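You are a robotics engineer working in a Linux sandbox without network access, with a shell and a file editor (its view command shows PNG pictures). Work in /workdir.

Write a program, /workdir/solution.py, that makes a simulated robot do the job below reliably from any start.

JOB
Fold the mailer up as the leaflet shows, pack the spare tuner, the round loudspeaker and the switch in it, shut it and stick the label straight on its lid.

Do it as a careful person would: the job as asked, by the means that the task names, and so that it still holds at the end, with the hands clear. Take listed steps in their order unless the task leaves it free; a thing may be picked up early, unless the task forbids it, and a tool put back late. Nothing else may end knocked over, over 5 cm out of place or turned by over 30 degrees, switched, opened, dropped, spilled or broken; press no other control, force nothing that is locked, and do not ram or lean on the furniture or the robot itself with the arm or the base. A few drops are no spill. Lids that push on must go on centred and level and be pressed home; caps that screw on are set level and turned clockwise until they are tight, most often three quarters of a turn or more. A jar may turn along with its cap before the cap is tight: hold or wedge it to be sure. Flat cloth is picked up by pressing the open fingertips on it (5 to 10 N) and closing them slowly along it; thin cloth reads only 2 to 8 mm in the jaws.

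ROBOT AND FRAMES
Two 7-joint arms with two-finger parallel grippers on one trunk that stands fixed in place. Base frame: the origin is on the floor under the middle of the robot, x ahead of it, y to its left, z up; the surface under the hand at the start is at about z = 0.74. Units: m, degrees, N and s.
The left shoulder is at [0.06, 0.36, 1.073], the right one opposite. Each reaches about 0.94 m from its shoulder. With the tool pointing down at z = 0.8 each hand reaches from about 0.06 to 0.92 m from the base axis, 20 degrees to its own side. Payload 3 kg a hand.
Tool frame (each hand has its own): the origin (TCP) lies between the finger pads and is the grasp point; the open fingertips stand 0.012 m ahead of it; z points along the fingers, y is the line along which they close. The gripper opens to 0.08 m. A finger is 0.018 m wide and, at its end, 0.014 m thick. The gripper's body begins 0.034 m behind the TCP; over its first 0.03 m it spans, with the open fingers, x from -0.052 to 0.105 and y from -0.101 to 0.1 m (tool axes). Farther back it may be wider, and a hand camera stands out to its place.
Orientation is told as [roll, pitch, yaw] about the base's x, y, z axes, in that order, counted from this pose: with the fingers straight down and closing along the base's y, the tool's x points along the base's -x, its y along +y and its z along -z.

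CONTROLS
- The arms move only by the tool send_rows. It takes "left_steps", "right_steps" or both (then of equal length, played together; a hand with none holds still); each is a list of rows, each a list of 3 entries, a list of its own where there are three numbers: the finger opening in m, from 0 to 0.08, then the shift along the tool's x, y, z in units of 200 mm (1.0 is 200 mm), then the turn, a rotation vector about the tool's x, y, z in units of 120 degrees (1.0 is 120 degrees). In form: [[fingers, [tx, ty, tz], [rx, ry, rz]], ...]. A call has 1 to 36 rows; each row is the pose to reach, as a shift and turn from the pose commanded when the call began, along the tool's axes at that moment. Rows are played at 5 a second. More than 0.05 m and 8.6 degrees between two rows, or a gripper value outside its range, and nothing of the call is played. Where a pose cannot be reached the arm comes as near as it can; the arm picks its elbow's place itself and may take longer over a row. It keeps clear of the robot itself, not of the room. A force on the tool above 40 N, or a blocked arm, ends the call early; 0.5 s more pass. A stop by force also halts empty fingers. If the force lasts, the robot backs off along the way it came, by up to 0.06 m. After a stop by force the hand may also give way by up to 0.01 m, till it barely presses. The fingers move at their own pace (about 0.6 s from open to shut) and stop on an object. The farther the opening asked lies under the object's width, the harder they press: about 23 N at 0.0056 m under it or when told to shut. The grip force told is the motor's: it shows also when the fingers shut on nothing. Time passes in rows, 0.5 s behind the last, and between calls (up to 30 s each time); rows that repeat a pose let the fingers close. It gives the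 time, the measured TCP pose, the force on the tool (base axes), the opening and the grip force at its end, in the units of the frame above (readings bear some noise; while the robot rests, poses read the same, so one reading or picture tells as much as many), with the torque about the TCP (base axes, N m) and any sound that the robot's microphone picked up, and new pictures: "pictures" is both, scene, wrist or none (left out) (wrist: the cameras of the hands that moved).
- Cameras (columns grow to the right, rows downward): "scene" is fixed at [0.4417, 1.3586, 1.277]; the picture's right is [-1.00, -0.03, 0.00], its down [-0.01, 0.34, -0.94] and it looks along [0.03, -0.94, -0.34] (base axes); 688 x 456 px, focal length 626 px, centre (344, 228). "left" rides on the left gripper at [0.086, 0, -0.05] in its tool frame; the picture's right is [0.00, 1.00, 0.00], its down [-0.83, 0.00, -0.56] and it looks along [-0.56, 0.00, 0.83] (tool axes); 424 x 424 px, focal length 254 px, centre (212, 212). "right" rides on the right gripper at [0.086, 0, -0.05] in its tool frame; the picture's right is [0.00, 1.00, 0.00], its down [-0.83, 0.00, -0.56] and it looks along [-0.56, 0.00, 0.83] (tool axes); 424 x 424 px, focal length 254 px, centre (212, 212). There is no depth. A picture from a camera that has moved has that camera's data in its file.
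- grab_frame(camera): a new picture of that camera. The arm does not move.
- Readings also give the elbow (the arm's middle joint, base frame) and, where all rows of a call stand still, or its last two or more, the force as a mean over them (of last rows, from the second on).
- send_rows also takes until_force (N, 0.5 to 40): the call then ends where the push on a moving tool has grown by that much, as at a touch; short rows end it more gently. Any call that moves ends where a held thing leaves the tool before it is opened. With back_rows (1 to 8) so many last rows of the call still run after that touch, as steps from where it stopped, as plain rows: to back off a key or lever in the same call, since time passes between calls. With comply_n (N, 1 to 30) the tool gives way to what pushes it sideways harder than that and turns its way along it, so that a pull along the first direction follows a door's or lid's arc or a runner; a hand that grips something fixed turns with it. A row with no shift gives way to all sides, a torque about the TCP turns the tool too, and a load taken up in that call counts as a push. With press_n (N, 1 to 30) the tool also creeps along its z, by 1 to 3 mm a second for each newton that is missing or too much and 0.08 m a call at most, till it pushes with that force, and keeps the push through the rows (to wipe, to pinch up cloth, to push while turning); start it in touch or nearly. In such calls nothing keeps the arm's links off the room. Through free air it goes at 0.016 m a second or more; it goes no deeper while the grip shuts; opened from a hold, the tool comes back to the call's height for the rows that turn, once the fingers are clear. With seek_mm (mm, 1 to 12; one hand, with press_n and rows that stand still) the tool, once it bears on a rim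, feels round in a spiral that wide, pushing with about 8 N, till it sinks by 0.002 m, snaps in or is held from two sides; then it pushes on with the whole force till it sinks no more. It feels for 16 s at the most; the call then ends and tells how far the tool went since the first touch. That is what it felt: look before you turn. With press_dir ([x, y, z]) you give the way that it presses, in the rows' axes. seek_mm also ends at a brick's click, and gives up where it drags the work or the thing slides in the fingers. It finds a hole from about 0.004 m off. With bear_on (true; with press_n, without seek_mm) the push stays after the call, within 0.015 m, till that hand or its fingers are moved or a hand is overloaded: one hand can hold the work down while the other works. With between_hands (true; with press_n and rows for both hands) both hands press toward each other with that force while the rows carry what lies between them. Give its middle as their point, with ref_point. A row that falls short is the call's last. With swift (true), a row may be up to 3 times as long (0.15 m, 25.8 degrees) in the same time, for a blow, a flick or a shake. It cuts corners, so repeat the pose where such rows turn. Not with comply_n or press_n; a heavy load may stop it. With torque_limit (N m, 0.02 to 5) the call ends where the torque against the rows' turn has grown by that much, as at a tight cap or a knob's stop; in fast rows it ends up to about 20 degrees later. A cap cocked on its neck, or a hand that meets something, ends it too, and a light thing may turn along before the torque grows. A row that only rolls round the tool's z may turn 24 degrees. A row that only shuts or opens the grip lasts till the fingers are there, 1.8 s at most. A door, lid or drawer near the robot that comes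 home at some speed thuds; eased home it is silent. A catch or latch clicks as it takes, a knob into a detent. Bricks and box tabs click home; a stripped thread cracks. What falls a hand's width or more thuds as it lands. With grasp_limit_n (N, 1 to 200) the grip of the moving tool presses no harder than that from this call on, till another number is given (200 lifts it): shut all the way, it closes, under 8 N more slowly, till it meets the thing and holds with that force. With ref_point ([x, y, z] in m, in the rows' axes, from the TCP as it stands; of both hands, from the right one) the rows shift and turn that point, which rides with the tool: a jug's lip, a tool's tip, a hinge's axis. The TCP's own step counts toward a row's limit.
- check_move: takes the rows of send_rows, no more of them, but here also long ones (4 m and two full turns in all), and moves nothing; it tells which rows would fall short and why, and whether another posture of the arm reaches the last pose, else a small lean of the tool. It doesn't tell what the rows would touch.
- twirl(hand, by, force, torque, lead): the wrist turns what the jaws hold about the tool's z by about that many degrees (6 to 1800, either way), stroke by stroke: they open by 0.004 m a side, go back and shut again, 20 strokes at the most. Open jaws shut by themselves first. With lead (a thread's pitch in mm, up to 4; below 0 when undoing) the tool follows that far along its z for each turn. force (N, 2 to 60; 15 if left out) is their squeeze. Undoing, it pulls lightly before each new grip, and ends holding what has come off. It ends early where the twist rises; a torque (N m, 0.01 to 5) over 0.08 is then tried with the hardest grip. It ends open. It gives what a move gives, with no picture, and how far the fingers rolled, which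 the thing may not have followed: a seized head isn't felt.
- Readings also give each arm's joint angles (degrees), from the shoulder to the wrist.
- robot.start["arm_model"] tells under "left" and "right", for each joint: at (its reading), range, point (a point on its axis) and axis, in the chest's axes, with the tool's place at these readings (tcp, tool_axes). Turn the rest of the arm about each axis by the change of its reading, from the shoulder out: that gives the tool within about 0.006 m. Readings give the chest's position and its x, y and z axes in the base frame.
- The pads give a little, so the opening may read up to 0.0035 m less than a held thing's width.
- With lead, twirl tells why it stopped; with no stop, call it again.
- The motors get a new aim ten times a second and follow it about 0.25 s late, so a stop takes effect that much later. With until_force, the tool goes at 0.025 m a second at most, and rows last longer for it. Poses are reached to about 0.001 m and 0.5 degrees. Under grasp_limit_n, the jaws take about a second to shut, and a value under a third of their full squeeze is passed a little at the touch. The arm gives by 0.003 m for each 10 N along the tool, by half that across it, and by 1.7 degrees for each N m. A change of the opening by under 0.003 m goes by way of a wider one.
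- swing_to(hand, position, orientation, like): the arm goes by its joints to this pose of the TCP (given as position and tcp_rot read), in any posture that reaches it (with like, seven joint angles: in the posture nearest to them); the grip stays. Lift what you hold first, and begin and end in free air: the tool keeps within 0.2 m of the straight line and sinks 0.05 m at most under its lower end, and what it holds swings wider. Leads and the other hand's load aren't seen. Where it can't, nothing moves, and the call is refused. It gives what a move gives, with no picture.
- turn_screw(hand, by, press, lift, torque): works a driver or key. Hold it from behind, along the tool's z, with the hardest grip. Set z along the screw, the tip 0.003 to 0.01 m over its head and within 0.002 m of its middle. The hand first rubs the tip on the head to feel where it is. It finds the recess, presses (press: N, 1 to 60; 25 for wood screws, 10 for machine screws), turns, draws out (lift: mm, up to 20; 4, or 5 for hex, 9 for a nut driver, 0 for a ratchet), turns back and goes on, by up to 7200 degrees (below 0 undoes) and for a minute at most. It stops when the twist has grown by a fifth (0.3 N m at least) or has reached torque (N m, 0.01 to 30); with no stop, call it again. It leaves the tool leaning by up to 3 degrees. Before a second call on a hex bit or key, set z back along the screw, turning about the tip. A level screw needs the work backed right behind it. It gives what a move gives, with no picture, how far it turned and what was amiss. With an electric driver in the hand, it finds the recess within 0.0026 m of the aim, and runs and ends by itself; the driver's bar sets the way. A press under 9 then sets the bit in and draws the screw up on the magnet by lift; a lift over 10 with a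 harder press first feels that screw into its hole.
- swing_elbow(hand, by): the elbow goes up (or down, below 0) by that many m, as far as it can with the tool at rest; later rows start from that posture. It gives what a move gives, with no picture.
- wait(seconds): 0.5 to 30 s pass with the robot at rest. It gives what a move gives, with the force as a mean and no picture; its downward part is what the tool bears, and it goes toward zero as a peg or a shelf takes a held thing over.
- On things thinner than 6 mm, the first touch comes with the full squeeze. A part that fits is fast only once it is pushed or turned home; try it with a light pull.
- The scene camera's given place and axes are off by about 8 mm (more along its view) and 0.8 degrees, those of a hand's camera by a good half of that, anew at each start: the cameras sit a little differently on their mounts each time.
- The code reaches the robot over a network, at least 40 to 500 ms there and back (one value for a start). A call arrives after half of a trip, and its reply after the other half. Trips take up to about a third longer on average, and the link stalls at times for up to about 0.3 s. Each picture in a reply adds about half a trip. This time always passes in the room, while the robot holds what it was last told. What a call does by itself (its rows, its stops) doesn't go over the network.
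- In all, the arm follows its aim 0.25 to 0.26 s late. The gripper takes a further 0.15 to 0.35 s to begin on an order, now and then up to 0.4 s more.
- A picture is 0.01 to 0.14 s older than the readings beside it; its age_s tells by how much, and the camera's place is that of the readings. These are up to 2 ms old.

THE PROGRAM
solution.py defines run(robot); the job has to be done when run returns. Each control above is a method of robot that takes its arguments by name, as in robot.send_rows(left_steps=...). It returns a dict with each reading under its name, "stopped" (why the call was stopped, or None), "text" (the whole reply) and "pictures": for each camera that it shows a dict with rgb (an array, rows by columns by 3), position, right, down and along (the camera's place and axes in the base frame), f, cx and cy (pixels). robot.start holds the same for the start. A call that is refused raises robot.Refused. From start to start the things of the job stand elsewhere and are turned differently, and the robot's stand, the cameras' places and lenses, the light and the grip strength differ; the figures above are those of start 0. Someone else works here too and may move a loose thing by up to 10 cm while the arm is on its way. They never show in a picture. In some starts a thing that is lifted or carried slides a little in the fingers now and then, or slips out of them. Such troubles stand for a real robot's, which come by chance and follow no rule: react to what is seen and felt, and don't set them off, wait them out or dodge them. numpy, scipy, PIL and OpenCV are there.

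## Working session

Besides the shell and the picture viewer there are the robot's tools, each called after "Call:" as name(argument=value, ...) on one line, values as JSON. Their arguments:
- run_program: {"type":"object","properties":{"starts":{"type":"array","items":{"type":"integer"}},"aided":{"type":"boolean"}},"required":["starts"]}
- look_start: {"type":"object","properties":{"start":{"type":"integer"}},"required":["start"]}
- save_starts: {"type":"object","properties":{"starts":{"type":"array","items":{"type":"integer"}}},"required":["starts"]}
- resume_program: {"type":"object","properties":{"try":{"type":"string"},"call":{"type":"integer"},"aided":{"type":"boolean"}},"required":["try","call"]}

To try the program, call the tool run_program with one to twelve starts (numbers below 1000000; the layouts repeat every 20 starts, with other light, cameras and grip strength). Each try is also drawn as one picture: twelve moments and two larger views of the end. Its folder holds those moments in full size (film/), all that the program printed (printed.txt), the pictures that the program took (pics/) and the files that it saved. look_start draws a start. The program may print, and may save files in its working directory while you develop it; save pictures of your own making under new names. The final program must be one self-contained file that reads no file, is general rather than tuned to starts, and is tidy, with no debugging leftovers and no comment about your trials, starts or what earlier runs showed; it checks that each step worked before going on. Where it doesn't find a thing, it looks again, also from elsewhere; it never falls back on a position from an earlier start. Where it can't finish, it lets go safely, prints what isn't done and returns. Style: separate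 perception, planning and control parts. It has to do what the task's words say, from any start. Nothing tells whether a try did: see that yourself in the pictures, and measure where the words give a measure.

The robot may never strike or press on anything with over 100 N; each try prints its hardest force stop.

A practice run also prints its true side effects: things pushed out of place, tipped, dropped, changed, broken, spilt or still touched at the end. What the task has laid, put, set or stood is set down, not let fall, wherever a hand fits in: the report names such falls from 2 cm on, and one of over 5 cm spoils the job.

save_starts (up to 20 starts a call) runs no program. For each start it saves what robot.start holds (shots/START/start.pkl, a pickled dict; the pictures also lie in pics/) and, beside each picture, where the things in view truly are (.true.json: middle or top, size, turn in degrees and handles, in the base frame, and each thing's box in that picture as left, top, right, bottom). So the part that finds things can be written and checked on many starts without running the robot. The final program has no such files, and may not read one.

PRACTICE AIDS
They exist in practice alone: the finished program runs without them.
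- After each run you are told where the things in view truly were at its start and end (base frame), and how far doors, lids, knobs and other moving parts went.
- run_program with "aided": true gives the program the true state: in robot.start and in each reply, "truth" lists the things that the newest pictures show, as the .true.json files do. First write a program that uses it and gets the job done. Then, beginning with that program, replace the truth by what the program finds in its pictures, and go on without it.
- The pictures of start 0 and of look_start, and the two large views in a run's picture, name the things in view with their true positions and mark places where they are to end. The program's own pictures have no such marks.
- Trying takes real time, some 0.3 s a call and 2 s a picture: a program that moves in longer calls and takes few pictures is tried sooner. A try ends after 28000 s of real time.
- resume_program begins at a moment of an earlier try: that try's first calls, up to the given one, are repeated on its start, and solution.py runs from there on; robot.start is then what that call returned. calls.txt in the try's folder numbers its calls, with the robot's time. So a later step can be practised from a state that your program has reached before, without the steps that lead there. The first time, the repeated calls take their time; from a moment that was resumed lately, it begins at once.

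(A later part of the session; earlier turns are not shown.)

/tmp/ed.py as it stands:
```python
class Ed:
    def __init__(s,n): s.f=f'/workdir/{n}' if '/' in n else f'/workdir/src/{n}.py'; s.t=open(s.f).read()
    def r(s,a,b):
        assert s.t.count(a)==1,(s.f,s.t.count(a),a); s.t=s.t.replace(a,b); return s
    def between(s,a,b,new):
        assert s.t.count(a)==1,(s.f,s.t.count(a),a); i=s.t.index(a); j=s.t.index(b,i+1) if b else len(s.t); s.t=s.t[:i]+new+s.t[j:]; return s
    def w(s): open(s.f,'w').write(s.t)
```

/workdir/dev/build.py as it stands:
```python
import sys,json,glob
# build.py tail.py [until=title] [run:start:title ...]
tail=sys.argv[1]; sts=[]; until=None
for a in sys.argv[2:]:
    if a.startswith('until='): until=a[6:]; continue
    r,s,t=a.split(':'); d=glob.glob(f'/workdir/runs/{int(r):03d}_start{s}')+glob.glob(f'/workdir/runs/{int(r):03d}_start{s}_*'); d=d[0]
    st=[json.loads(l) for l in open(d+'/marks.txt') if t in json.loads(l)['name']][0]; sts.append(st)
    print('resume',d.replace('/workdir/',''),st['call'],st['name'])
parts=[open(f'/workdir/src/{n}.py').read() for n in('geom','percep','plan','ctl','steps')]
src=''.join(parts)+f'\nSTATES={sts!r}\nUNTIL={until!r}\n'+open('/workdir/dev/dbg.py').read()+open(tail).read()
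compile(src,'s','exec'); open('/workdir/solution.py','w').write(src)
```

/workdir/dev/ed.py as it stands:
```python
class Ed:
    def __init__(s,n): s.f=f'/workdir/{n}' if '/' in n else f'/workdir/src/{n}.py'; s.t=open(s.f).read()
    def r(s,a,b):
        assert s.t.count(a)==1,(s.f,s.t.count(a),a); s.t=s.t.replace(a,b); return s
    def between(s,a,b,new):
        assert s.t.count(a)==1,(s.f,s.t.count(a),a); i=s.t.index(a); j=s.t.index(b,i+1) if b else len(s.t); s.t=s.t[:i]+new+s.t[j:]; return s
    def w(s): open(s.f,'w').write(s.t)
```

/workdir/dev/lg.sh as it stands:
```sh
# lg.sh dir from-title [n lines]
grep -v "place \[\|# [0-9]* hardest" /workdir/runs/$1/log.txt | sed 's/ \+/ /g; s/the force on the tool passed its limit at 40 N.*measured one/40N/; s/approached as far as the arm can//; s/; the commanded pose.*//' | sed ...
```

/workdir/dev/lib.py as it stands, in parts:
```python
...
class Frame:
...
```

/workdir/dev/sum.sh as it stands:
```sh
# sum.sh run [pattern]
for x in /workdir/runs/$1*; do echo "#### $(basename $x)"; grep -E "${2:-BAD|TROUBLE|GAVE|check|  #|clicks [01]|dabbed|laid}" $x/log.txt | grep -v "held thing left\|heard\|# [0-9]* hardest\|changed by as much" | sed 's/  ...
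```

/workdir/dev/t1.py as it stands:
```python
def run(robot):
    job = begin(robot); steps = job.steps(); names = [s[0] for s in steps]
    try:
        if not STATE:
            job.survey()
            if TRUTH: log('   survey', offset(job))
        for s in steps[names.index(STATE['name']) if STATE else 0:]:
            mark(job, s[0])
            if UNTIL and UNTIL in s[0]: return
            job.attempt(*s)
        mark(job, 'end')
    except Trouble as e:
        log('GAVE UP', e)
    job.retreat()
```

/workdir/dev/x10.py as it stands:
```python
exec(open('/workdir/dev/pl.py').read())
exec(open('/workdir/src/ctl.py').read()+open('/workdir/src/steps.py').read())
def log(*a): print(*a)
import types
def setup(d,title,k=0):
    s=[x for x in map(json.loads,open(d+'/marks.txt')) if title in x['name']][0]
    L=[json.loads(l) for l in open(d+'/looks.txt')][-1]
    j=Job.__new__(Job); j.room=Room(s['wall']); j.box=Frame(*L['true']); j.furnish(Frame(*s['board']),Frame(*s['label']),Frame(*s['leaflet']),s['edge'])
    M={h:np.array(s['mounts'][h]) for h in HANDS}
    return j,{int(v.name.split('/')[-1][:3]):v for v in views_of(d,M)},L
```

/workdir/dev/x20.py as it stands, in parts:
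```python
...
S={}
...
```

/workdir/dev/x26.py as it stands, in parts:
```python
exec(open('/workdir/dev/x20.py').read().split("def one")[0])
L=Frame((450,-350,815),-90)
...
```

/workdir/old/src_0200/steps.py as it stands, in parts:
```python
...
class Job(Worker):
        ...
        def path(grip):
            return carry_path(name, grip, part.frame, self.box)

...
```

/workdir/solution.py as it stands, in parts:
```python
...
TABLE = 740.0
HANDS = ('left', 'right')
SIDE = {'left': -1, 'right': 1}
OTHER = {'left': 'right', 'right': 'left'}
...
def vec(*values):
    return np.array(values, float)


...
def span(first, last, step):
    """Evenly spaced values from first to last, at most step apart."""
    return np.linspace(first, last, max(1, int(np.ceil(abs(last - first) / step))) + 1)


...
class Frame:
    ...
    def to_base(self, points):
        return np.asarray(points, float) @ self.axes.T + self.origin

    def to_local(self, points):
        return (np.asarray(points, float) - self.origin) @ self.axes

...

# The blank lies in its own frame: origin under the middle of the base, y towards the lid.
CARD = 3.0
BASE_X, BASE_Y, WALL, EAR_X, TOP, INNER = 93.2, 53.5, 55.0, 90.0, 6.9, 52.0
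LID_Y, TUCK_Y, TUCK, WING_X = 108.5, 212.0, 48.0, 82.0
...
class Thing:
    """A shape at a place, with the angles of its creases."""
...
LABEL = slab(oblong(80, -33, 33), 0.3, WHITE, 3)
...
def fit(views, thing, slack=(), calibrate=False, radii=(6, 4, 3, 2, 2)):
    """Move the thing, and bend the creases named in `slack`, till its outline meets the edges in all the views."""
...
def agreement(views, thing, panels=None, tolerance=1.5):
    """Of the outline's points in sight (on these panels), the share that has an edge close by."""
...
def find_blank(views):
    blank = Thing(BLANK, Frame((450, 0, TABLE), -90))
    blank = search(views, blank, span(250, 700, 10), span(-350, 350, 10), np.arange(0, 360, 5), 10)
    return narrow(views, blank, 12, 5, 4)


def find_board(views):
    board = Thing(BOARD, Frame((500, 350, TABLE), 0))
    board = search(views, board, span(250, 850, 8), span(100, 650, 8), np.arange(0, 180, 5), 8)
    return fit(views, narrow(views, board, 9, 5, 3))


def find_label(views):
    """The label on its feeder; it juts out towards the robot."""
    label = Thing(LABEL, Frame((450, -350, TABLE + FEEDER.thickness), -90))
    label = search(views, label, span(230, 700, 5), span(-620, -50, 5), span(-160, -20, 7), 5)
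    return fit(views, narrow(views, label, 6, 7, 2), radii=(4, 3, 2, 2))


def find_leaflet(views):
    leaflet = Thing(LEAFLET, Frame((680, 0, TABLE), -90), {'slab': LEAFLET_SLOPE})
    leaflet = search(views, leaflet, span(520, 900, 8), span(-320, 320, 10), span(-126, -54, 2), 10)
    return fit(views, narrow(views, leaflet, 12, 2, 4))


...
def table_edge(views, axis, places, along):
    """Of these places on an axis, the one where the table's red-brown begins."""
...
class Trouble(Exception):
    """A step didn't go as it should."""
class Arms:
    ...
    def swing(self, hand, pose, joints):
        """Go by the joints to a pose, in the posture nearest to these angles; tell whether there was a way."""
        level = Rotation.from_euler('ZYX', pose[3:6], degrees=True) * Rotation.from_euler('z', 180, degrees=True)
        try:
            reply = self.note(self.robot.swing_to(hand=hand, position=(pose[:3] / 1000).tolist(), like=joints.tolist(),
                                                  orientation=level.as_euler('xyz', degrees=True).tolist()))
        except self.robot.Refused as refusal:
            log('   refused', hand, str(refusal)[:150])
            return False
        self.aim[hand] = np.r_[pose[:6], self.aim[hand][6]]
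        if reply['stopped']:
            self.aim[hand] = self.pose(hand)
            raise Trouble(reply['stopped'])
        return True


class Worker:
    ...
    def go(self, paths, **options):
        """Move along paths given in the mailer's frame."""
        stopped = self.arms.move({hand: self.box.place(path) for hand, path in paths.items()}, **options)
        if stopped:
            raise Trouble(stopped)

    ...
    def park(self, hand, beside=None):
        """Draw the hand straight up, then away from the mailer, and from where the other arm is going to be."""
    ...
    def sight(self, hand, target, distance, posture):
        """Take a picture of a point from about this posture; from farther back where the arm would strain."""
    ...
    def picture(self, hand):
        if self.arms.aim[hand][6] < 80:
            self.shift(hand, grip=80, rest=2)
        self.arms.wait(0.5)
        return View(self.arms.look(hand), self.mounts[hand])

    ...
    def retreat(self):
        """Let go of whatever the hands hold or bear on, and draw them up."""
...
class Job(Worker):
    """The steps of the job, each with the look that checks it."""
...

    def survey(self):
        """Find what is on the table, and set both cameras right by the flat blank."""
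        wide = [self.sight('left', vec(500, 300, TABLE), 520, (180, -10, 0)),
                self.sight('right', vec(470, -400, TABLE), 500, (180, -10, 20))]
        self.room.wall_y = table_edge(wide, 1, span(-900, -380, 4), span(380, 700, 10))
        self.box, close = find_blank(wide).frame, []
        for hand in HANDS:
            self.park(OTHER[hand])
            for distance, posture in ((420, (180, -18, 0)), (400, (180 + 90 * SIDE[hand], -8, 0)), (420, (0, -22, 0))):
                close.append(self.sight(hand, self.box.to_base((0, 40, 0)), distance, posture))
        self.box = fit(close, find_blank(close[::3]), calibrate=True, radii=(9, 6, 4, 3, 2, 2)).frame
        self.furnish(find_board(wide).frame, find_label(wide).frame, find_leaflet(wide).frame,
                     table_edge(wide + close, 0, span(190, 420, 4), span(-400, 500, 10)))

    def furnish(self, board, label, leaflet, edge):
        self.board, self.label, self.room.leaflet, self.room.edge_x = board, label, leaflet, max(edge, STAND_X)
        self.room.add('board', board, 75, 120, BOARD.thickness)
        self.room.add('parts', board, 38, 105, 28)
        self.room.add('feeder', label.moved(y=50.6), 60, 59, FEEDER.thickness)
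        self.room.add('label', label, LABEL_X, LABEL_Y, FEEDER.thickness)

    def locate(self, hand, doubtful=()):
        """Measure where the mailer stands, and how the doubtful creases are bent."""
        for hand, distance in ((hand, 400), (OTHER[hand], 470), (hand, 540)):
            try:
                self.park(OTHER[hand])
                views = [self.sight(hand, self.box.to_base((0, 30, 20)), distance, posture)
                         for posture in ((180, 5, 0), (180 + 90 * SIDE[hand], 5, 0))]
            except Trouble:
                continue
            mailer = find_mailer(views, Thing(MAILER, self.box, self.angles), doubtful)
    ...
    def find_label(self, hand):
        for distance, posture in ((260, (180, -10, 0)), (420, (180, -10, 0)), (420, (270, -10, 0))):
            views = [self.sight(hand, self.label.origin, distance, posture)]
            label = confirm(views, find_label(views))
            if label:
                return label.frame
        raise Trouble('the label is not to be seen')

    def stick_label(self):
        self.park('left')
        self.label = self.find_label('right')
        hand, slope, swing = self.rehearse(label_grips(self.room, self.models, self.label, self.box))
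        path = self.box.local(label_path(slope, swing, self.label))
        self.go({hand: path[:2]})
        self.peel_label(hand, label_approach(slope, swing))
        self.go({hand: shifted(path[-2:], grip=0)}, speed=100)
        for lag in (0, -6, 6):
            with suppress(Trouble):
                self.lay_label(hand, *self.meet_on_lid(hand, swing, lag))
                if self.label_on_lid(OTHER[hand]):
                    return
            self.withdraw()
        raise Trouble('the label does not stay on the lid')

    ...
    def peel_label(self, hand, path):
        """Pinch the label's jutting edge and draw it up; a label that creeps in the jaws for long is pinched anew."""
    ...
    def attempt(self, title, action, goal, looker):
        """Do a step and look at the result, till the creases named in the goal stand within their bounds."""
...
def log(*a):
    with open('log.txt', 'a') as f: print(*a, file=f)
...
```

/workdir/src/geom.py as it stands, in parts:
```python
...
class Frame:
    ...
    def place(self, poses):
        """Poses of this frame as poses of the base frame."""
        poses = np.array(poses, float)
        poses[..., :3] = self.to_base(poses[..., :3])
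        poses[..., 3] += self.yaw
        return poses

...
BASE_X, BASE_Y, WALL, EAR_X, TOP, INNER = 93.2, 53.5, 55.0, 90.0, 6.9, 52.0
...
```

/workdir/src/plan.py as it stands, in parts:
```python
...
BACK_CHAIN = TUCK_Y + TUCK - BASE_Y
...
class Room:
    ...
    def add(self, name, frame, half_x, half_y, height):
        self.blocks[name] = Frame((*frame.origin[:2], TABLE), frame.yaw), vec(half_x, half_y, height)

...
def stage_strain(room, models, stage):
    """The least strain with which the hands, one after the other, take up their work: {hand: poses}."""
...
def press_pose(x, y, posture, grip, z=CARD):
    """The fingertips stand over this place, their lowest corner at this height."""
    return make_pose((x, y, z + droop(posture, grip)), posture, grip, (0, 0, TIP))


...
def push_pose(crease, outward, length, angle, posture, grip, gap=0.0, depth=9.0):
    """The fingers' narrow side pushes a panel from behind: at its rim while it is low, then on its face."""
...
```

```bash
cd /workdir && mkdir -p old && cp -r src old/src_1200 && python - <<'E'
exec(open('/workdir/dev/ed.py').read())
e=Ed('steps')
e.between("    def survey(self):","    def furnish(self",'''    def survey(self):
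        """Find what is on the table; what isn't seen well is looked for from other places too."""
        wide = []
        for x, y in ((0, 0), (-70, -110), (60, 60)):
            wide += [self.sight('left', vec(500 + x, 300 + y, TABLE), 520, (180, -10, 0)),
                     self.sight('right', vec(470 + x, -400 - y, TABLE), 500, (180, -10, 20))]
            self.room.wall_y = table_edge(wide, 1, span(-900, -380, 4), span(380, 700, 10))
            self.box = find_blank(wide).frame
            if close := self.calibrate():
                things = find_board(wide), find_label(wide), find_leaflet(wide)
                self.furnish(*(thing.frame for thing in things), table_edge(wide + close, 0, span(190, 420, 4), span(-400, 500, 10)))
                log('   things', [round(agreement(wide, thing, tolerance=3), 2) for thing in things])
                if min(agreement(wide, thing, tolerance=3) for thing in things) > 0.3:
                    return
        if not close:
            raise Trouble('the flat mailer is not to be made out')

    def calibrate(self):
        """Measure where the flat blank lies, and set both cameras right by it; tell the views, if they show it."""
        views = []
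        for hand in HANDS:
            self.park(OTHER[hand])
            for distance, posture in ((420, (180, -18, 0)), (400, (180 + 90 * SIDE[hand], -8, 0)), (420, (0, -22, 0))):
                views.append(self.sight(hand, self.box.to_base((0, 40, 0)), distance, posture))
        blank = fit(views, find_blank(views[::3]), calibrate=True, radii=(9, 6, 4, 3, 2, 2))
        self.box = blank.frame
        log('   things blank', [round(agreement([view], blank), 2) for view in views])
        return views if min(agreement([view], blank) for view in views) > 0.5 else None

''')
e.r('''        self.go({hand: path[:2]})
        self.peel_label(''','''        self.go({hand: path[:2]})
        views = [self.picture(hand)]; seen = fit(views, Thing(LABEL, self.label), radii=(5, 3, 2, 2)); log('   things label %.2f' % agreement(views, seen, tolerance=3), self.label.to_local(seen.frame.origin))
        self.peel_label(''')
e.w()
E
cat > src/main.py <<'E'


def run(robot):
    job = Job(robot)
    steps = job.steps()
    try:
        job.survey()
        while steps:
            job.attempt(*steps[0])
            del steps[0]
    except (Trouble, robot.Refused) as trouble:
        print(f'stopped, as {trouble}; not done:', ', '.join(title for title, *_ in steps))
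    finally:
        job.retreat()
E
cat > dev/final.py <<'E'
import re,ast,collections
HEAD='''"""Folds the mailer, packs the tuner, the loudspeaker and the switch, shuts the lid and sticks the label on it.

The hand cameras find things by fitting their outlines. Folded card springs back, so every crease is bent past its
angle and held for a while. For each fold one hand drags the mailer to where both arms have room, and holds it while
the other hand works. Each step is checked by sight, touch or sound, and is done again if it didn't work.

Lengths are in mm, angles in degrees and forces in N. A pose is [x, y, z, azimuth, pitch, roll, grip].
"""
'''
def bar(t): return '\n\n# '+'-'*118+'\n# '+t+'\n# '+'-'*118+'\n\n'
DROP=re.compile(r"\s*(log\(|self\.(report|planned|located|part_seen|part_left|label_report)\(|self\.worst =|if 'short' in reply|views = \[self.picture\(hand\)\]; seen)")
def part(n):
    s=open(f'/workdir/src/{n}.py').read().replace('Refused as refusal:','Refused:')
    return '\n'.join(l for l in s.split('\n') if not DROP.match(l)).strip('\n')+'\n'
def sec(t,s): return bar(t)+('\n' if s.startswith(('class ','def ')) else '')+s
imports,geom=part('geom').split('\nTABLE =',1)
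geom,shapes=('TABLE ='+geom).split('\n\n# The blank lies',1)
src=(HEAD+imports+sec('Geometry',geom)[1:]+sec('The things: their shapes, and the colours in which they stand out','# The blank lies'+shapes)
     +sec('Perception',part('percep'))+sec('Planning',part('plan'))+sec('Control',part('ctl'))+sec('The job',part('steps'))+'\n\n'+part('main'))
tree=ast.parse(src); open('/workdir/solution.py','w').write(src)
words=collections.Counter(re.findall(r'[A-Za-z_]\w*',src))
defined={n.name for n in ast.walk(tree) if isinstance(n,(ast.FunctionDef,ast.ClassDef))}|{n.id for n in ast.walk(tree) if isinstance(n,ast.Name) and isinstance(n.ctx,ast.Store)}|{n.attr for n in ast.walk(tree) if isinstance(n,ast.Attribute) and isinstance(n.ctx,ast.Store)}
print('once:',[n for n in defined if words[n]==1 and n not in('run','__init__')])
for f in ast.walk(tree):
    if isinstance(f,ast.FunctionDef):
        loads={n.id for n in ast.walk(f) if isinstance(n,ast.Name) and isinstance(n.ctx,ast.Load)}
        st={n.id for n in ast.walk(f) if isinstance(n,ast.Name) and isinstance(n.ctx,ast.Store)}|{a.arg for a in f.args.args}
        if st-loads-{'_','self'}: print('unused in',f.name,st-loads-{'_','self'})
import builtins
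known=set(dir(builtins))|defined|{a.arg for n in ast.walk(tree) if isinstance(n,ast.arguments) for a in n.args+[x for x in(n.vararg,n.kwarg) if x]}|{(a.asname or a.name) for n in ast.walk(tree) if isinstance(n,(ast.Import,ast.ImportFrom)) for a in n.names}|{n.name for n in ast.walk(tree) if isinstance(n,ast.ExceptHandler)}
print('unknown:',{n.id for n in ast.walk(tree) if isinstance(n,ast.Name)}-known, {n.attr for n in ast.walk(tree) if isinstance(n,ast.Attribute) and isinstance(n.value,ast.Name) and n.value.id=='self'}-defined)
print(src.count('\n'),'lines; long:',[k+1 for k,l in enumerate(src.split('\n')) if len(l)>128])
E
python dev/final.py; sed -n 1,30p solution.py; python dev/build.py dev/t1.py
```

```text
once: ['INNER']
unknown: set() set()
2022 lines; long: [1342, 1440, 1777, 1824]
"""Folds the mailer, packs the tuner, the loudspeaker and the switch, shuts the lid and sticks the label on it.

The hand cameras find things by fitting their outlines. Folded card springs back, so every crease is bent past its
angle and held for a while. For each fold one hand drags the mailer to where both arms have room, and holds it while
the other hand works. Each step is checked by sight, touch or sound, and is done again if it didn't work.

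Lengths are in mm, angles in degrees and forces in N. A pose is [x, y, z, azimuth, pitch, roll, grip].
"""
import re
from contextlib import suppress
from functools import partial

import cv2
import numpy as np
from scipy import ndimage, optimize
from scipy.spatial.transform import Rotation

# ----------------------------------------------------------------------------------------------------------------------
# Geometry
# ----------------------------------------------------------------------------------------------------------------------

TABLE = 740.0
HANDS = ('left', 'right')
SIDE = {'left': -1, 'right': 1}
OTHER = {'left': 'right', 'right': 'left'}
SHOULDER = {'left': (60.0, 360.0), 'right': (60.0, -360.0)}
FLIP = np.diag([1.0, -1.0, -1.0])


def vec(*values):
```

Call:
run_program(starts=[20,27,38,39], aided=true)

```text
start 20: the program ran to its end; ended at 1654 s after 809 calls; force stops 1, the hardest at 40 N; side effects: none; picture: runs/090_start20/film.png
truly, at the start (base frame, m): mailer middle [0.497, 0.007, 0.741], turned 40.0 degrees; spare tuner middle [0.531, 0.332, 0.753], turned -83.0 degrees; mailer inside top [0.495, 0.01, 0.743], turned 40.0 degrees; round loudspeaker middle [0.517, 0.411, 0.757], turned -173.0 degrees; switch middle [0.507, 0.491, 0.755], turned -173.0 degrees; label middle [0.452, -0.247, 0.815], turned -80.0 degrees; order board middle [0.517, 0.411, 0.743], turned -173.0 degrees; mailer front wall middle [0.55, -0.054, 0.741], turned to 0.0 degrees (shut 90.0, open 0.0); mailer left front ear middle [0.463, -0.127, 0.741], turned to -0.0 degrees (shut 90.0, open 0.0); label feeder middle [0.502, -0.238, 0.777], turned -80.0 degrees; mailer left outer wall middle [0.405, -0.071, 0.741], turned to -0.0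 degrees (shut 90.0, open 0.0); mailer left wall top middle [0.382, -0.091, 0.741], turned to 0.0 degrees (shut 90.0, open 0.0); mailer left inner wall middle [0.359, -0.111, 0.741], turned to 0.0 degrees (shut 90.0, open 0.0); mailer back wall middle [0.445, 0.069, 0.741], turned to -0.0 degrees (shut 90.0, open 0.0); mailer right front ear middle [0.635, 0.02, 0.741], turned to -0.0 degrees (shut 90.0, open 0.0); mailer right lid wing middle [0.47, 0.196, 0.741], turned to 0.0 degrees (shut 90.0, open 0.0)
truly, at the end (base frame, m): label middle [0.499, 0.042, 0.796], turned -89.0 degrees; mailer lid middle [0.501, 0.059, 0.794], turned to 92.1 degrees (shut 90.0, open 0.0); mailer right wall top middle [0.503, -0.031, 0.796], turned to 91.6 degrees (shut 90.0, open 0.0); mailer left wall top middle [0.498, 0.149, 0.796], turned to 91.0 degrees (shut 90.0, open 0.0); mailer back wall middle [0.553, 0.06, 0.769], turned to 90.4 degrees (shut 90.0, open 0.0); mailer right lid wing middle [0.504, -0.021, 0.774], turned to 95.4 degrees (shut 90.0, open 0.0); mailer front wall middle [0.446, 0.057, 0.769], turned to 89.0 degrees (shut 90.0, open 0.0); mailer tuck flap middle [0.45, 0.057, 0.768], turned to 87.3 degrees (shut 90.0, open 0.0); mailer right inner wall middle [0.502, -0.028, 0.769], turned to 87.7 degrees (shut 90.0, open 0.0); mailer right outer wall middle [0.503, -0.035, 0.769], turned to 89.5 degrees (shut 90.0, open 0.0); mailer left inner wall middle [0.498, 0.145, 0.769], turned to 88.2 degrees (shut 90.0, open 0.0); mailer left outer wall middle [0.498, 0.152, 0.769], turned to 89.5 degrees (shut 90.0, open 0.0); label feeder middle [0.495, -0.238, 0.777], turned -76.0 degrees; mailer leaflet middle [0.826, -0.028, 0.873], turned -106.0 degrees
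truly, parts that move: mailer front wall turns from 90 (shut) to 0 (open) degrees: 0 at the start, 0 to 141.5 on the way, 89 at the end; mailer left front ear turns from 90 (shut) to 0 (open) degrees: -0 at the start, -0.9 to 160.8 on the way, 89.5 at the end; mailer left outer wall turns from 90 (shut) to 0 (open) degrees: -0 at the start, -0 to 90.5 on the way, 89.5 at the end; mailer left wall top turns from 90 (shut) to 0 (open) degrees: 0 at the start, -0.2 to 98.7 on the way, 91 at the end; mailer left inner wall turns from 90 (shut) to 0 (open) degrees: 0 at the start, 0 to 101 on the way, 88.2 at the end; mailer back wall turns from 90 (shut) to 0 (open) degrees: -0 at the start, -0.1 to 91.4 on the way, 90.4 at the end; mailer right front ear turns from 90 (shut) to 0 (open) degrees: -0 at the start, -10.7 to 161.8 on the way, 89.5 at the end; mailer right lid wing turns from 90 (shut) to 0 (open) degrees: 0 at the start, 0 to 162.8 on the way, 95.4 at the end

start 27: the program ran to its end; ended at 1820 s after 832 calls; force stops 0; side effects: none; picture: runs/090_start27/film.png
truly, at the start (base frame, m): mailer middle [0.538, -0.096, 0.741], turned 34.0 degrees; spare tuner middle [0.58, 0.326, 0.753], turned 166.0 degrees; mailer inside top [0.536, -0.093, 0.743], turned 34.0 degrees; round loudspeaker middle [0.659, 0.311, 0.757], turned 76.0 degrees; switch middle [0.737, 0.292, 0.755], turned 76.0 degrees; label middle [0.454, -0.414, 0.815], turned -114.0 degrees; mailer left front ear middle [0.488, -0.225, 0.741], turned to -0.0 degrees (shut 90.0, open 0.0); mailer front wall middle [0.583, -0.163, 0.741], turned to 0.0 degrees (shut 90.0, open 0.0); mailer left outer wall middle [0.437, -0.163, 0.741], turned to -0.0 degrees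 (shut 90.0, open 0.0); mailer left wall top middle [0.411, -0.18, 0.741], turned to 0.0 degrees (shut 90.0, open 0.0); label feeder middle [0.5, -0.434, 0.777], turned -114.0 degrees; mailer left inner wall middle [0.386, -0.197, 0.741], turned to 0.0 degrees (shut 90.0, open 0.0); mailer right front ear middle [0.676, -0.1, 0.741], turned to -0.0 degrees (shut 90.0, open 0.0); order board middle [0.659, 0.311, 0.743], turned 76.0 degrees; mailer tuck flap middle [0.408, 0.101, 0.741], turned to -0.0 degrees (shut 90.0, open 0.0); mailer right lid wing middle [0.534, 0.095, 0.741], turned to 0.0 degrees (shut 90.0, open 0.0)
truly, at the end (base frame, m): mailer middle [0.571, 0.074, 0.741], turned -109.0 degrees; label middle [0.565, 0.06, 0.796], turned -110.0 degrees; mailer lid middle [0.573, 0.073, 0.794], turned to 93.2 degrees (shut 90.0, open 0.0); mailer right wall top middle [0.542, -0.011, 0.797], turned to 90.2 degrees (shut 90.0, open 0.0); mailer left wall top middle [0.601, 0.159, 0.797], turned to 90.0 degrees (shut 90.0, open 0.0); mailer back wall middle [0.622, 0.056, 0.769], turned to 89.3 degrees (shut 90.0, open 0.0); mailer right lid wing middle [0.547, -0.002, 0.774], turned to 96.3 degrees (shut 90.0, open 0.0); mailer tuck flap middle [0.524, 0.09, 0.768], turned to 86.1 degrees (shut 90.0, open 0.0); mailer front wall middle [0.52, 0.092, 0.769], turned to 89.0 degrees (shut 90.0, open 0.0); mailer right inner wall middle [0.543, -0.008, 0.769], turned to 89.0 degrees (shut 90.0, open 0.0); mailer right outer wall middle [0.541, -0.015, 0.769], turned to 89.5 degrees (shut 90.0, open 0.0); mailer left inner wall middle [0.6, 0.155, 0.77], turned to 89.2 degrees (shut 90.0, open 0.0); mailer left outer wall middle [0.602, 0.162, 0.769], turned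 to 89.5 degrees (shut 90.0, open 0.0); mailer left front ear middle [0.572, 0.169, 0.768], turned to 89.4 degrees (shut 90.0, open 0.0); label feeder middle [0.499, -0.434, 0.777], turned -114.0 degrees; mailer leaflet middle [0.831, -0.056, 0.873], turned -97.0 degrees
truly, parts that move: mailer left front ear turns from 90 (shut) to 0 (open) degrees: -0 at the start, -10.5 to 160.8 on the way, 89.4 at the end; mailer front wall turns from 90 (shut) to 0 (open) degrees: 0 at the start, 0 to 141.4 on the way, 89 at the end; mailer left outer wall turns from 90 (shut) to 0 (open) degrees: -0 at the start, -0 to 90.5 on the way, 89.5 at the end; mailer left wall top turns from 90 (shut) to 0 (open) degrees: 0 at the start, -0.2 to 98.4 on the way, 90 at the end; mailer left inner wall turns from 90 (shut) to 0 (open) degrees: 0 at the start, 0 to 100.4 on the way, 89.2 at the end; mailer right front ear turns from 90 (shut) to 0 (open) degrees: -0 at the start, -1 to 161.7 on the way, 89.4 at the end; mailer tuck flap turns from 90 (shut) to 0 (open) degrees: -0 at the start, -0 to 116 on the way, 86.1 at the end; mailer right lid wing turns from 90 (shut) to 0 (open) degrees: 0 at the start, 0 to 164.6 on the way, 96.3 at the end
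pack the first part: the left hand does not hold the tuner
pack the first part: the left hand does not hold the loudspeaker

start 38: the program ran to its end; ended at 587 s after 288 calls; force stops 3, the hardest at 40 N; side effects: none; picture: runs/090_start38/film.png
truly, at the start (base frame, m): mailer middle [0.438, 0.042, 0.741], turned -98.0 degrees; spare tuner middle [0.67, 0.503, 0.753], turned 65.0 degrees; mailer inside top [0.442, 0.041, 0.743], turned -98.0 degrees; round loudspeaker middle [0.64, 0.429, 0.757], turned -25.0 degrees; switch middle [0.608, 0.355, 0.755], turned -25.0 degrees; label middle [0.537, -0.276, 0.815], turned -89.0 degrees; mailer right lid wing middle [0.584, -0.082, 0.741], turned to 0.0 degrees (shut 90.0, open 0.0); label feeder middle [0.587, -0.276, 0.777], turned -89.0 degrees; mailer left inner wall middle [0.463, 0.222, 0.741], turned to 0.0 degrees (shut 90.0, open 0.0); mailer tuck flap middle [0.672, 0.009, 0.741], turned to -0.0 degrees (shut 90.0, open 0.0); mailer leaflet middle [0.856, 0.007, 0.873], turned -97.0 degrees; order board middle [0.64, 0.429, 0.743], turned -25.0 degrees; mailer lid middle [0.597, 0.019, 0.741], turned to -0.0 degrees (shut 90.0, open 0.0); mailer right back ear middle [0.501, -0.082, 0.741], turned to 0.0 degrees (shut 90.0, open 0.0); mailer left wall top middle [0.459, 0.192, 0.741], turned to 0.0 degrees (shut 90.0, open 0.0); mailer left outer wall middle [0.455, 0.161, 0.741], turned to -0.0 degrees (shut 90.0, open 0.0)
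truly, at the end (base frame, m): mailer middle [0.451, 0.087, 0.759], turned -120.0 degrees; spare tuner middle [0.67, 0.503, 0.753], turned 65.0 degrees; mailer inside top [0.455, 0.085, 0.76], turned -120.0 degrees; round loudspeaker middle [0.64, 0.429, 0.757], turned -25.0 degrees; switch middle [0.608, 0.355, 0.755], turned -25.0 degrees; label middle [0.537, -0.276, 0.815], turned -89.0 degrees; mailer left front ear middle [0.468, 0.208, 0.803], turned to -0.8 degrees (shut 90.0, open 0.0); mailer front wall middle [0.412, 0.11, 0.804], turned to 82.8 degrees (shut 90.0, open 0.0); mailer left outer wall middle [0.511, 0.193, 0.759], turned to 0.0 degrees (shut 90.0, open 0.0); mailer left wall top middle [0.527, 0.219, 0.76], turned to -0.1 degrees (shut 90.0, open 0.0); mailer left inner wall middle [0.542, 0.246, 0.759], turned to 0.1 degrees (shut 90.0, open 0.0); mailer right front ear middle [0.356, 0.011, 0.803], turned to -0.9 degrees (shut 90.0, open 0.0); mailer right inner wall middle [0.362, -0.071, 0.76], turned to -0.0 degrees (shut 90.0, open 0.0); mailer left back ear middle [0.574, 0.148, 0.742], turned to 0.3 degrees (shut 90.0, open 0.0); mailer back wall middle [0.519, 0.049, 0.742], turned to 18.9 degrees (shut 90.0, open 0.0); mailer right wall top middle [0.376, -0.045, 0.76], turned to -0.0 degrees (shut 90.0, open 0.0)
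truly, parts that move: mailer right lid wing turns from 90 (shut) to 0 (open) degrees: 0 at the start, 0 to 0.8 on the way, 0.8 at the end; mailer left inner wall turns from 90 (shut) to 0 (open) degrees: 0 at the start, 0 to 0.2 on the way, 0.1 at the end; mailer tuck flap turns from 90 (shut) to 0 (open) degrees: -0 at the start, -0 to 0.3 on the way, 0.3 at the end; mailer lid turns from 90 (shut) to 0 (open) degrees: -0 at the start, -0.1 to 0.7 on the way, 0.4 at the end; mailer right back ear turns from 90 (shut) to 0 (open) degrees: 0 at the start, 0 to 1 on the way, 0.9 at the end; mailer left wall top turns from 90 (shut) to 0 (open) degrees: 0 at the start, -0.1 to 0 on the way, -0.1 at the end; mailer left outer wall turns from 90 (shut) to 0 (open) degrees: -0 at the start, -0.2 to 0.3 on the way, 0 at the end; mailer back wall turns from 90 (shut) to 0 (open) degrees: -0 at the start, -0.1 to 42.5 on the way, 18.9 at the end
raise the back wall: the right arm cannot follow its path from any posture
raise the back wall: the right arm cannot follow its path from any posture
raise the back wall: the right arm cannot follow its path from any posture
raise the back wall: the right arm cannot follow its path from any posture
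raise the back wall: the right arm cannot follow its path from any posture
raise the back wall: the right arm cannot follow its path from any posture

start 39: the program ran to its end; ended at 1764 s after 847 calls; force stops 1, the hardest at 40 N; side effects: none; picture: runs/090_start39/film.png
truly, at the start (base frame, m): mailer middle [0.451, -0.002, 0.741], turned -99.0 degrees; spare tuner middle [0.591, 0.322, 0.753], turned -76.0 degrees; mailer inside top [0.455, -0.002, 0.743], turned -99.0 degrees; round loudspeaker middle [0.567, 0.399, 0.757], turned -166.0 degrees; switch middle [0.547, 0.476, 0.755], turned -166.0 degrees; label middle [0.42, -0.33, 0.815], turned -113.0 degrees; order board middle [0.567, 0.399, 0.743], turned -166.0 degrees; mailer left inner wall middle [0.48, 0.178, 0.741], turned to 0.0 degrees (shut 90.0, open 0.0); mailer right outer wall middle [0.431, -0.121, 0.741], turned to -0.0 degrees (shut 90.0, open 0.0); mailer right front ear middle [0.354, -0.1, 0.741], turned to -0.0 degrees (shut 90.0, open 0.0); mailer front wall middle [0.371, 0.012, 0.741], turned to 0.0 degrees (shut 90.0, open 0.0); mailer right wall top middle [0.426, -0.151, 0.741], turned to 0.0 degrees (shut 90.0, open 0.0); mailer left wall top middle [0.476, 0.148, 0.741], turned to 0.0 degrees (shut 90.0, open 0.0); mailer right inner wall middle [0.421, -0.181, 0.741], turned to 0.0 degrees (shut 90.0, open 0.0); mailer right back ear middle [0.511, -0.126, 0.741], turned to 0.0 degrees (shut 90.0, open 0.0); mailer back wall middle [0.531, -0.015, 0.741], turned to -0.0 degrees (shut 90.0, open 0.0)
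truly, at the end (base frame, m): label middle [0.569, -0.03, 0.796], turned -108.0 degrees; mailer lid middle [0.576, -0.017, 0.794], turned to 92.4 degrees (shut 90.0, open 0.0); mailer right wall top middle [0.546, -0.102, 0.796], turned to 91.3 degrees (shut 90.0, open 0.0); mailer left wall top middle [0.603, 0.069, 0.797], turned to 90.0 degrees (shut 90.0, open 0.0); mailer back wall middle [0.625, -0.033, 0.769], turned to 90.1 degrees (shut 90.0, open 0.0); mailer front wall middle [0.524, 0.0, 0.769], turned to 89.4 degrees (shut 90.0, open 0.0); mailer tuck flap middle [0.527, -0.001, 0.768], turned to 87.0 degrees (shut 90.0, open 0.0); mailer right inner wall middle [0.548, -0.099, 0.769], turned to 87.9 degrees (shut 90.0, open 0.0); mailer left lid wing middle [0.601, 0.059, 0.774], turned to 95.5 degrees (shut 90.0, open 0.0); mailer right outer wall middle [0.545, -0.105, 0.769], turned to 89.5 degrees (shut 90.0, open 0.0); mailer left inner wall middle [0.602, 0.065, 0.77], turned to 89.3 degrees (shut 90.0, open 0.0); mailer left outer wall middle [0.604, 0.072, 0.769], turned to 89.5 degrees (shut 90.0, open 0.0); mailer leaflet middle [0.821, 0.016, 0.873], turned -83.0 degrees; order board middle [0.567, 0.399, 0.743], turned -166.0 degrees; label feeder middle [0.464, -0.349, 0.777], turned -113.0 degrees
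truly, parts that move: mailer left inner wall turns from 90 (shut) to 0 (open) degrees: 0 at the start, 0 to 108.7 on the way, 89.3 at the end; mailer right outer wall turns from 90 (shut) to 0 (open) degrees: -0 at the start, -0 to 90.5 on the way, 89.5 at the end; mailer right front ear turns from 90 (shut) to 0 (open) degrees: -0 at the start, -0.9 to 161.9 on the way, 89.5 at the end; mailer front wall turns from 90 (shut) to 0 (open) degrees: 0 at the start, 0 to 140.3 on the way, 89.4 at the end; mailer right wall top turns from 90 (shut) to 0 (open) degrees: 0 at the start, 0 to 94 on the way, 91.3 at the end; mailer left wall top turns from 90 (shut) to 0 (open) degrees: 0 at the start, -0.1 to 98.9 on the way, 90 at the end; mailer right inner wall turns from 90 (shut) to 0 (open) degrees: 0 at the start, 0 to 117.2 on the way, 87.9 at the end; mailer right back ear turns from 90 (shut) to 0 (open) degrees: 0 at the start, -1.2 to 159 on the way, 89.5 at the end
pack the first part: the left hand does not hold the tuner
```

```bash
cd /workdir; N=22 W=110 sh dev/sum.sh 09 "BAD|TROUBLE|GAVE|refused|things|spots|lies|label at|limit"
```

```text
#### 090_start20
 things blank [np.float64(0.98), np.float64(0.98), np.float64(0.98), np.float64(0.98), np.float64(0.98), np.fl
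 things [np.float64(0.95), np.float64(0.93), np.float64(0.84)]
 # 105 stopped in row 7 (left hand): 40N
 lies tuner [-46.5 -6.3 3. ] 89
 lies loudspeaker [ 6.5 10. 3. ] -78
 lies switch [ 50.5 -22.4 3. ] -90
 spots [-76. 63.] -44.0 [-1]
 spots [-71. 62.] -44.0 [-1]
 spots [-65. 63.] -43.0 []
 things label 0.95 [0. 0.2 0. ]
 label at [ 2.1 -2.4 0. ] 0.2
 label at [ 1.8 -2.6 0. ] 0.0
 label at [ 2.6 -0.8 0. ] 0.1
#### 090_start27
 things blank [np.float64(0.98), np.float64(0.97), np.float64(0.98), np.float64(0.98), np.float64(0.98), np.fl
 things [np.float64(0.95), np.float64(0.95), np.float64(0.9)]
TROUBLE the left hand does not hold the tuner [ 26.7 20.5 12.8 129.4 -22.6 42. 59.3] [ 6.1 -38.8 0.2 157.1 0.2
TROUBLE the left hand does not hold the loudspeaker [-21.7 46.2 62.1 124.6 -75.5 47.5 92.5] [ 6.1 -38.9 0.2 15
 lies switch [ 51.8 -14.8 3. ] 90
 lies loudspeaker [ 8.4 11.5 3. ] 171
 lies tuner [-45. -2. 3.] 90
 spots [-66. 63.] -42.0 []
 things label 0.95 [ 0. -0.1 0. ]
 label at [ 0.9 -2.1 0. ] -0.3
 label at [ 0.9 -2.1 0. ] -0.3
 label at [1.5 0.2 0. ] -0.1
#### 090_start38
 things blank [np.float64(0.95), np.float64(0.98), np.float64(0.94), np.float64(0.96), np.float64(0.93), np.fl
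 things [np.float64(0.95), np.float64(0.95), np.float64(0.91)]
 # 45 stopped in row 5 (right hand): 40N
 # 47 stopped in row 5 (right hand): 40N
 # 50 stopped in row 2 (right hand): 40N
 refused left it found no way there; nothing moved
 refused right it found no way there; nothing moved
 refused right it found no way there; nothing moved
 refused right it found no way there; nothing moved
TROUBLE the right arm cannot follow its path from any posture [-21.8 34. 27.6 132.6 -31.5 21.7 -88.2] [ 26.9 4
[157] LOCATED 0.95 d(0.1,6.8,2.4) bw=19/19 BAD BOX
 refused right it found no way there; nothing moved
 refused right it found no way there; nothing moved
 refused right it found no way there; nothing moved
TROUBLE the right arm cannot follow its path from any posture [-22.4 34.7 28.6 131.7 -31.9 22.4 -89.1] [-6.1 4
[183] LOCATED 0.96 d(0.1,6.4,2.4) bw=19/19 BAD BOX
 refused right it found no way there; nothing moved
 refused right it found no way there; nothing moved
 refused right it found no way there; nothing moved
TROUBLE the right arm cannot follow its path from any posture [-21.8 34.4 28. 132. -30.9 22.2 -89.6] [-5.8 48.
[210] LOCATED 0.95 d(0.4,6.2,2.3) bw=19/19 BAD BOX
 refused right it found no way there; nothing moved
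#### 090_start39
 things blank [np.float64(0.98), np.float64(0.98), np.float64(0.98), np.float64(0.98), np.float64(0.98), np.fl
 things [np.float64(0.95), np.float64(0.94), np.float64(0.85)]
 # 42 stopped in row 4 (right hand): 40N
TROUBLE the left hand does not hold the tuner [ 13.1 26.1 26.8 123.2 -30.6 47.5 65.4] [ 3.2 -35.3 0.3 154.6 0.
 lies tuner [-43. -9.8 3. ] 90
 lies loudspeaker [ 7. 10.7 3. ] -79
 lies switch [ 50.7 -15.8 3. ] 90
 spots [-72. 63.] -46.0 [-1]
 spots [-65. 63.] -46.0 []
 things label 0.95 [-0.3 -0.2 0. ]
 label at [-0. -1.7 0. ] -0.2
 label at [-0. -1.7 0. ] -0.2
 label at [-1.4 0.3 0. ] 0.0
```

```bash
cd /workdir; W=230 sh dev/lg.sh 090_start38 'raise the back' 44; grep -n "place \[" runs/090_start38/log.txt | sed 's/ \+/ /g' | head -14; for d in runs/0[78]*_start18; do echo $d; sed -n '/== raise the back/,/== fold the right ears/p' $d/log.txt | grep -E "place|posture|refused" | sed 's/ \+/ /g' | head; done
```

```text
== raise the back wall call 108 clock 258.7
[113] gripped l:[-71.1 -54.6 43. ] F[0.2 0.2 0.1] g2.5 | d(1.5,-1.0,0.0) z0 fw=90
[114] dragged l:[-73.3 -53.1 42.9] F[-1.5 0.2 2.7] g2.5 | d(-0.6,1.0,0.3) z0 fw=90
[120] pressed r:[71.4 78.7 16.9] F[2.5 -3.1 18.5] g0.3 | d(-0.1,0.7,0.3) z-0 fw=90
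[121] base up l:[-72.7 -15.3 116.8] F[-0.6 -0.8 -2.5] g2.5 | d(-1.1,19.7,-1.4) z38 bw=42 fw=58
[128] let go l:[-71.6 -47. 103.2] F[-1.2 0.6 -0.6] g79.9 | d(1.5,5.3,-0.2) z18 bw=18 fw=83
 posture left [ -43. -8. 53. 131. 13. 56. -118.] strain 5.8 [0. 0. 0. 0. 0. 0. 0. 0. 0. 0.]
[137] pressed l:[-193.3 -0.4 15.5] F[3.2 -6.8 21.7] g49.6 | d(1.5,-0.3,0.0) z0 bw=18 fw=83
 posture right [12. 44. 13. 61. 10. 92. 52.] strain 10.3 [0. 0.3 9. 0. 0.1 0.6 0.2 0. 0.1 0. ]
 check right right hand would fall short: row 24, 25 (row 24: the arm would meet the other arm; short by 0.006 m and 0.0 degrees; no clear posture reaches the last pose from here; it does with the tool turned by [-3.0, 14.0, 4.0] 
 check right right hand would fall short: row 24, 25 (row 24: the arm would meet the other arm; short by 0.006 m and 0.0 degrees; no clear posture reaches the last pose from here; it does with the tool turned by [-3.0, 14.0, 4.0] 
 check right right hand would fall short: row 24, 25 (row 24: the arm would meet the other arm; short by 0.006 m and 0.0 degrees; no clear posture reaches the last pose from here; it does with the tool turned by [-3.0, 14.0, 4.0] 
 split right 3
 refused right it found no way there; nothing moved
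 split right 2
 refused right it found no way there; nothing moved
 split right 1
 refused right it found no way there; nothing moved
 split right 0
 glide right
 check right right hand would fall short: row 25, 26 (row 25: the arm would meet the other arm; short by 0.007 m and 0.0 degrees; no clear posture reaches the last pose from here; it does with the tool turned by [-3.0, 14.0, 4.0] 
TROUBLE the right arm cannot follow its path from any posture [-21.8 34. 27.6 132.6 -31.5 21.7 -88.2] [ 26.9 43.9 -12.4 59.8 26.7 94.9 44.7]
[157] LOCATED 0.95 d(0.1,6.8,2.4) bw=19/19 BAD BOX
 posture left [ -43. -7. 53. 130. 12. 56. -118.] strain 6.8 [0. 0. 0. 0. 0. 0. 0. 0. 0. 0.]
[163] pressed l:[-193. 0.9 15.8] F[2.9 -3.4 17. ] g49.8 | d(0.2,-0.5,1.1) z-0 bw=19 fw=83
 posture right [ 7. 42. 20. 65. 7. 90. 54.] strain 11.4 [ 0. 0.2 10.3 0. 0.1 0.5 0.2 0. 0.1 0. ]
 check right right hand would fall short: row 24, 25 (row 24: the arm would meet the other arm; short by 0.012 m and 0.0 degrees; no clear posture reaches the last pose from here; it does with the tool turned by [8.0, 13.0, 0.0] d
 check right right hand would fall short: row 24, 25 (row 24: the arm would meet the other arm; short by 0.012 m and 0.0 degrees; no clear posture reaches the last pose from here; it does with the tool turned by [8.0, 13.0, 0.0] d
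 check right right hand would fall short: row 24, 25 (row 24: the arm would meet the other arm; short by 0.012 m and 0.0 degrees; no clear posture reaches the last pose from here; it does with the tool turned by [8.0, 13.0, 0.0] d
 split right 3
 refused right it found no way there; nothing moved
 split right 2
 refused right it found no way there; nothing moved
 split right 1
 refused right it found no way there; nothing moved
 split right 0
 glide right
 check right right hand would fall short: row 25, 26 (row 25: the arm would meet the other arm; short by 0.014 m and 0.0 degrees; no clear posture reaches the last pose from here; it does with the tool turned by [8.0, 13.0, 0.0] d
TROUBLE the right arm cannot follow its path from any posture [-22.4 34.7 28.6 131.7 -31.9 22.4 -89.1] [-6.1 47.9 42.7 64.6 -8.8 89.7 61.3]
[183] LOCATED 0.96 d(0.1,6.4,2.4) bw=19/19 BAD BOX
 posture left [ -43. -7. 53. 130. 12. 57. -118.] strain 6.4 [0. 0. 0. 0. 0. 0. 0. 0. 0. 0.]
[190] pressed l:[-193.4 0.4 15.5] F[3.3 -6.4 21.5] g49.5 | d(-0.1,-0.6,1.1) z0 bw=19 fw=83
 posture right [ 7. 43. 20. 64. 7. 90. 54.] strain 11.9 [ 0. 0.2 10.8 0. 0.1 0.5 0.2 0. 0.1 0. ]
 check right right hand would fall short: row 24, 25 (row 24: the arm would meet the other arm; short by 0.012 m and 0.0 degrees; no clear posture reaches the last pose from here; it does with the tool turned by [8.0, 13.0, 0.0] d
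42: place [420. 120. 740. -90.] cost 0.8 crowd 0.2 [ 1.7 42.2]
43: place [450. 45. 740. -60.] cost 1.5 crowd 0.4 [ 1. 55.4]
44: place [405. -30. 740. -90.] cost 1.7 crowd 1.2 [ 0.8 10.5]
45: place [ 450. 90. 740. -120.] cost 3.0 crowd 1.7 [0.6 7.2]
46: place [ 465. 120. 740. -130.] cost 3.8 crowd 1.6 [ 0.6 112. ]
runs/083_start18
 place [420. 75. 740. -90.] cost 0.6 crowd 0.2 [ 1. 39.3]
 place [450. 15. 740. -60.] cost 1.4 crowd 0.2 [ 0.9 50.9]
 place [405. -45. 740. -90.] cost 1.2 crowd 0.7 [0.8 9.9]
 place [ 450. 45. 740. -120.] cost 1.9 crowd 0.8 [0.7 1.3]
```

View /workdir/runs/090_start38/film.png

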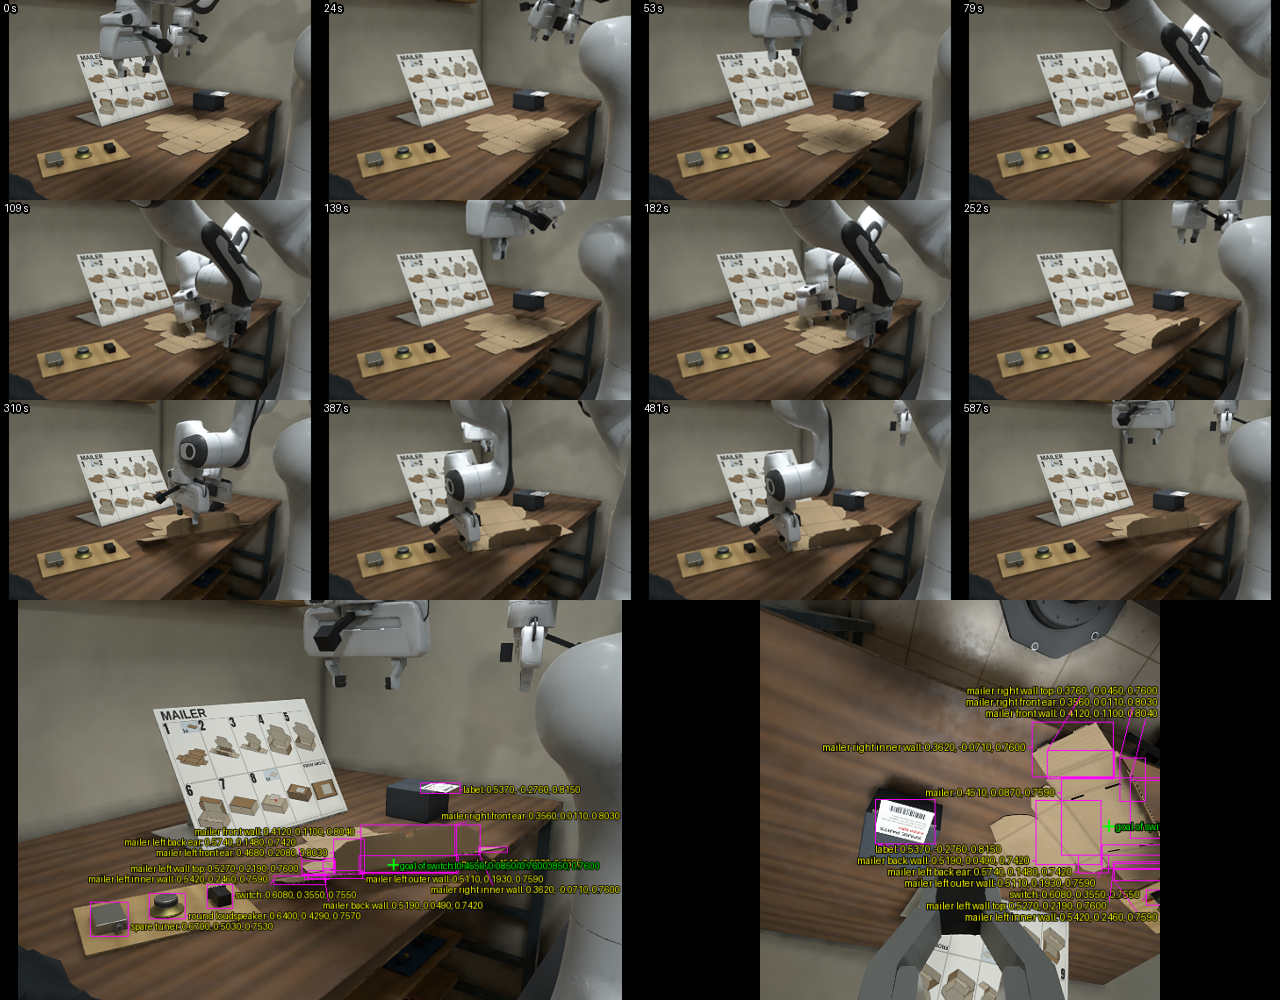

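```bash
cd /workdir && cat > dev/x27.py <<'E'
exec(open('/workdir/dev/x20.py').read().split("def one")[0])
s=[x for x in map(json.loads,open('/workdir/runs/090_start38/marks.txt')) if 'raise the back' in x['name']][0]; S[18]=s
j=job(18); j.room.add('parts', j.board, 38, 105, 28)
for x,pitch,lean in ((10,5,-25),(30,5,-25),(30,11,-25),(10,11,-25)):
    push=lambda a,g=0.: push_pose((x, BASE_Y), vec(0, 1), BACK_CHAIN, a, (-90, lean, 0), 50, g, 12)
    sweep=[push(a) for a in span(12,146,5)]; st={'left':[press_pose(-192,0,(180,pitch,0),50)],'right':[push(12,25),*sweep[::3]]}
    out=[]
    for p in ((420,120,-90),(450,45,-60),(405,-30,-90),(450,90,-120),(465,120,-130),(450,45,-120),(420,40,-100)):
        F=Frame((p[0],p[1],740),p[2]); out.append(stage_strain(j.room,j.models,{h:F.place(v) for h,v in st.items()}))
    print(x,pitch,np.round(out))
E
python dev/x27.py; grep -h -A30 "== raise the back" runs/08[3-9]*/log.txt runs/090*/log.txt | grep -E "^ +posture right" | sed 's/ \+/ /g' | cut -c1-120 | head -20
```

```text
10 5 [ 42.  57.  10.   7. 113.   1.  17.]
30 5 [39. 56.  8.  2.  8.  1.  9.]
30 11 [39. 79.  9.  2.  4.  1.  9.]
10 11 [42. 80. 10.  7. 31.  3. 17.]
 posture right [-77. 49. 97. 135. -58. 43. 7.] strain 2.6 [1.5 0. 0. 0.5 0.1 0.2 0. 0. 0.3 0. ]
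 posture right [-84. 33. 99. 138. -37. 32. -7.] strain 3.8 [0.2 0.7 0.2 0.2 0.1 0. 2.1 0. 0.3 0. ]
 posture right [-84. 33. 99. 138. -37. 32. -7.] strain 3.8 [0.2 0.7 0.2 0.2 0.1 0. 2.1 0. 0.3 0. ]
 posture right [-24. 0. 50. 134. 2. 22. -4.] strain 2.2 [0.2 0.6 0. 0. 0.1 0. 1.1 0. 0.1 0.1]
 posture right [12. 44. 13. 61. 10. 92. 52.] strain 10.3 [0. 0.3 9. 0. 0.1 0.6 0.2 0. 0.1 0. ]
 posture right [ 7. 42. 20. 65. 7. 90. 54.] strain 11.4 [ 0. 0.2 10.3 0. 0.1 0.5 0.2 0. 0.1 0. ]
```

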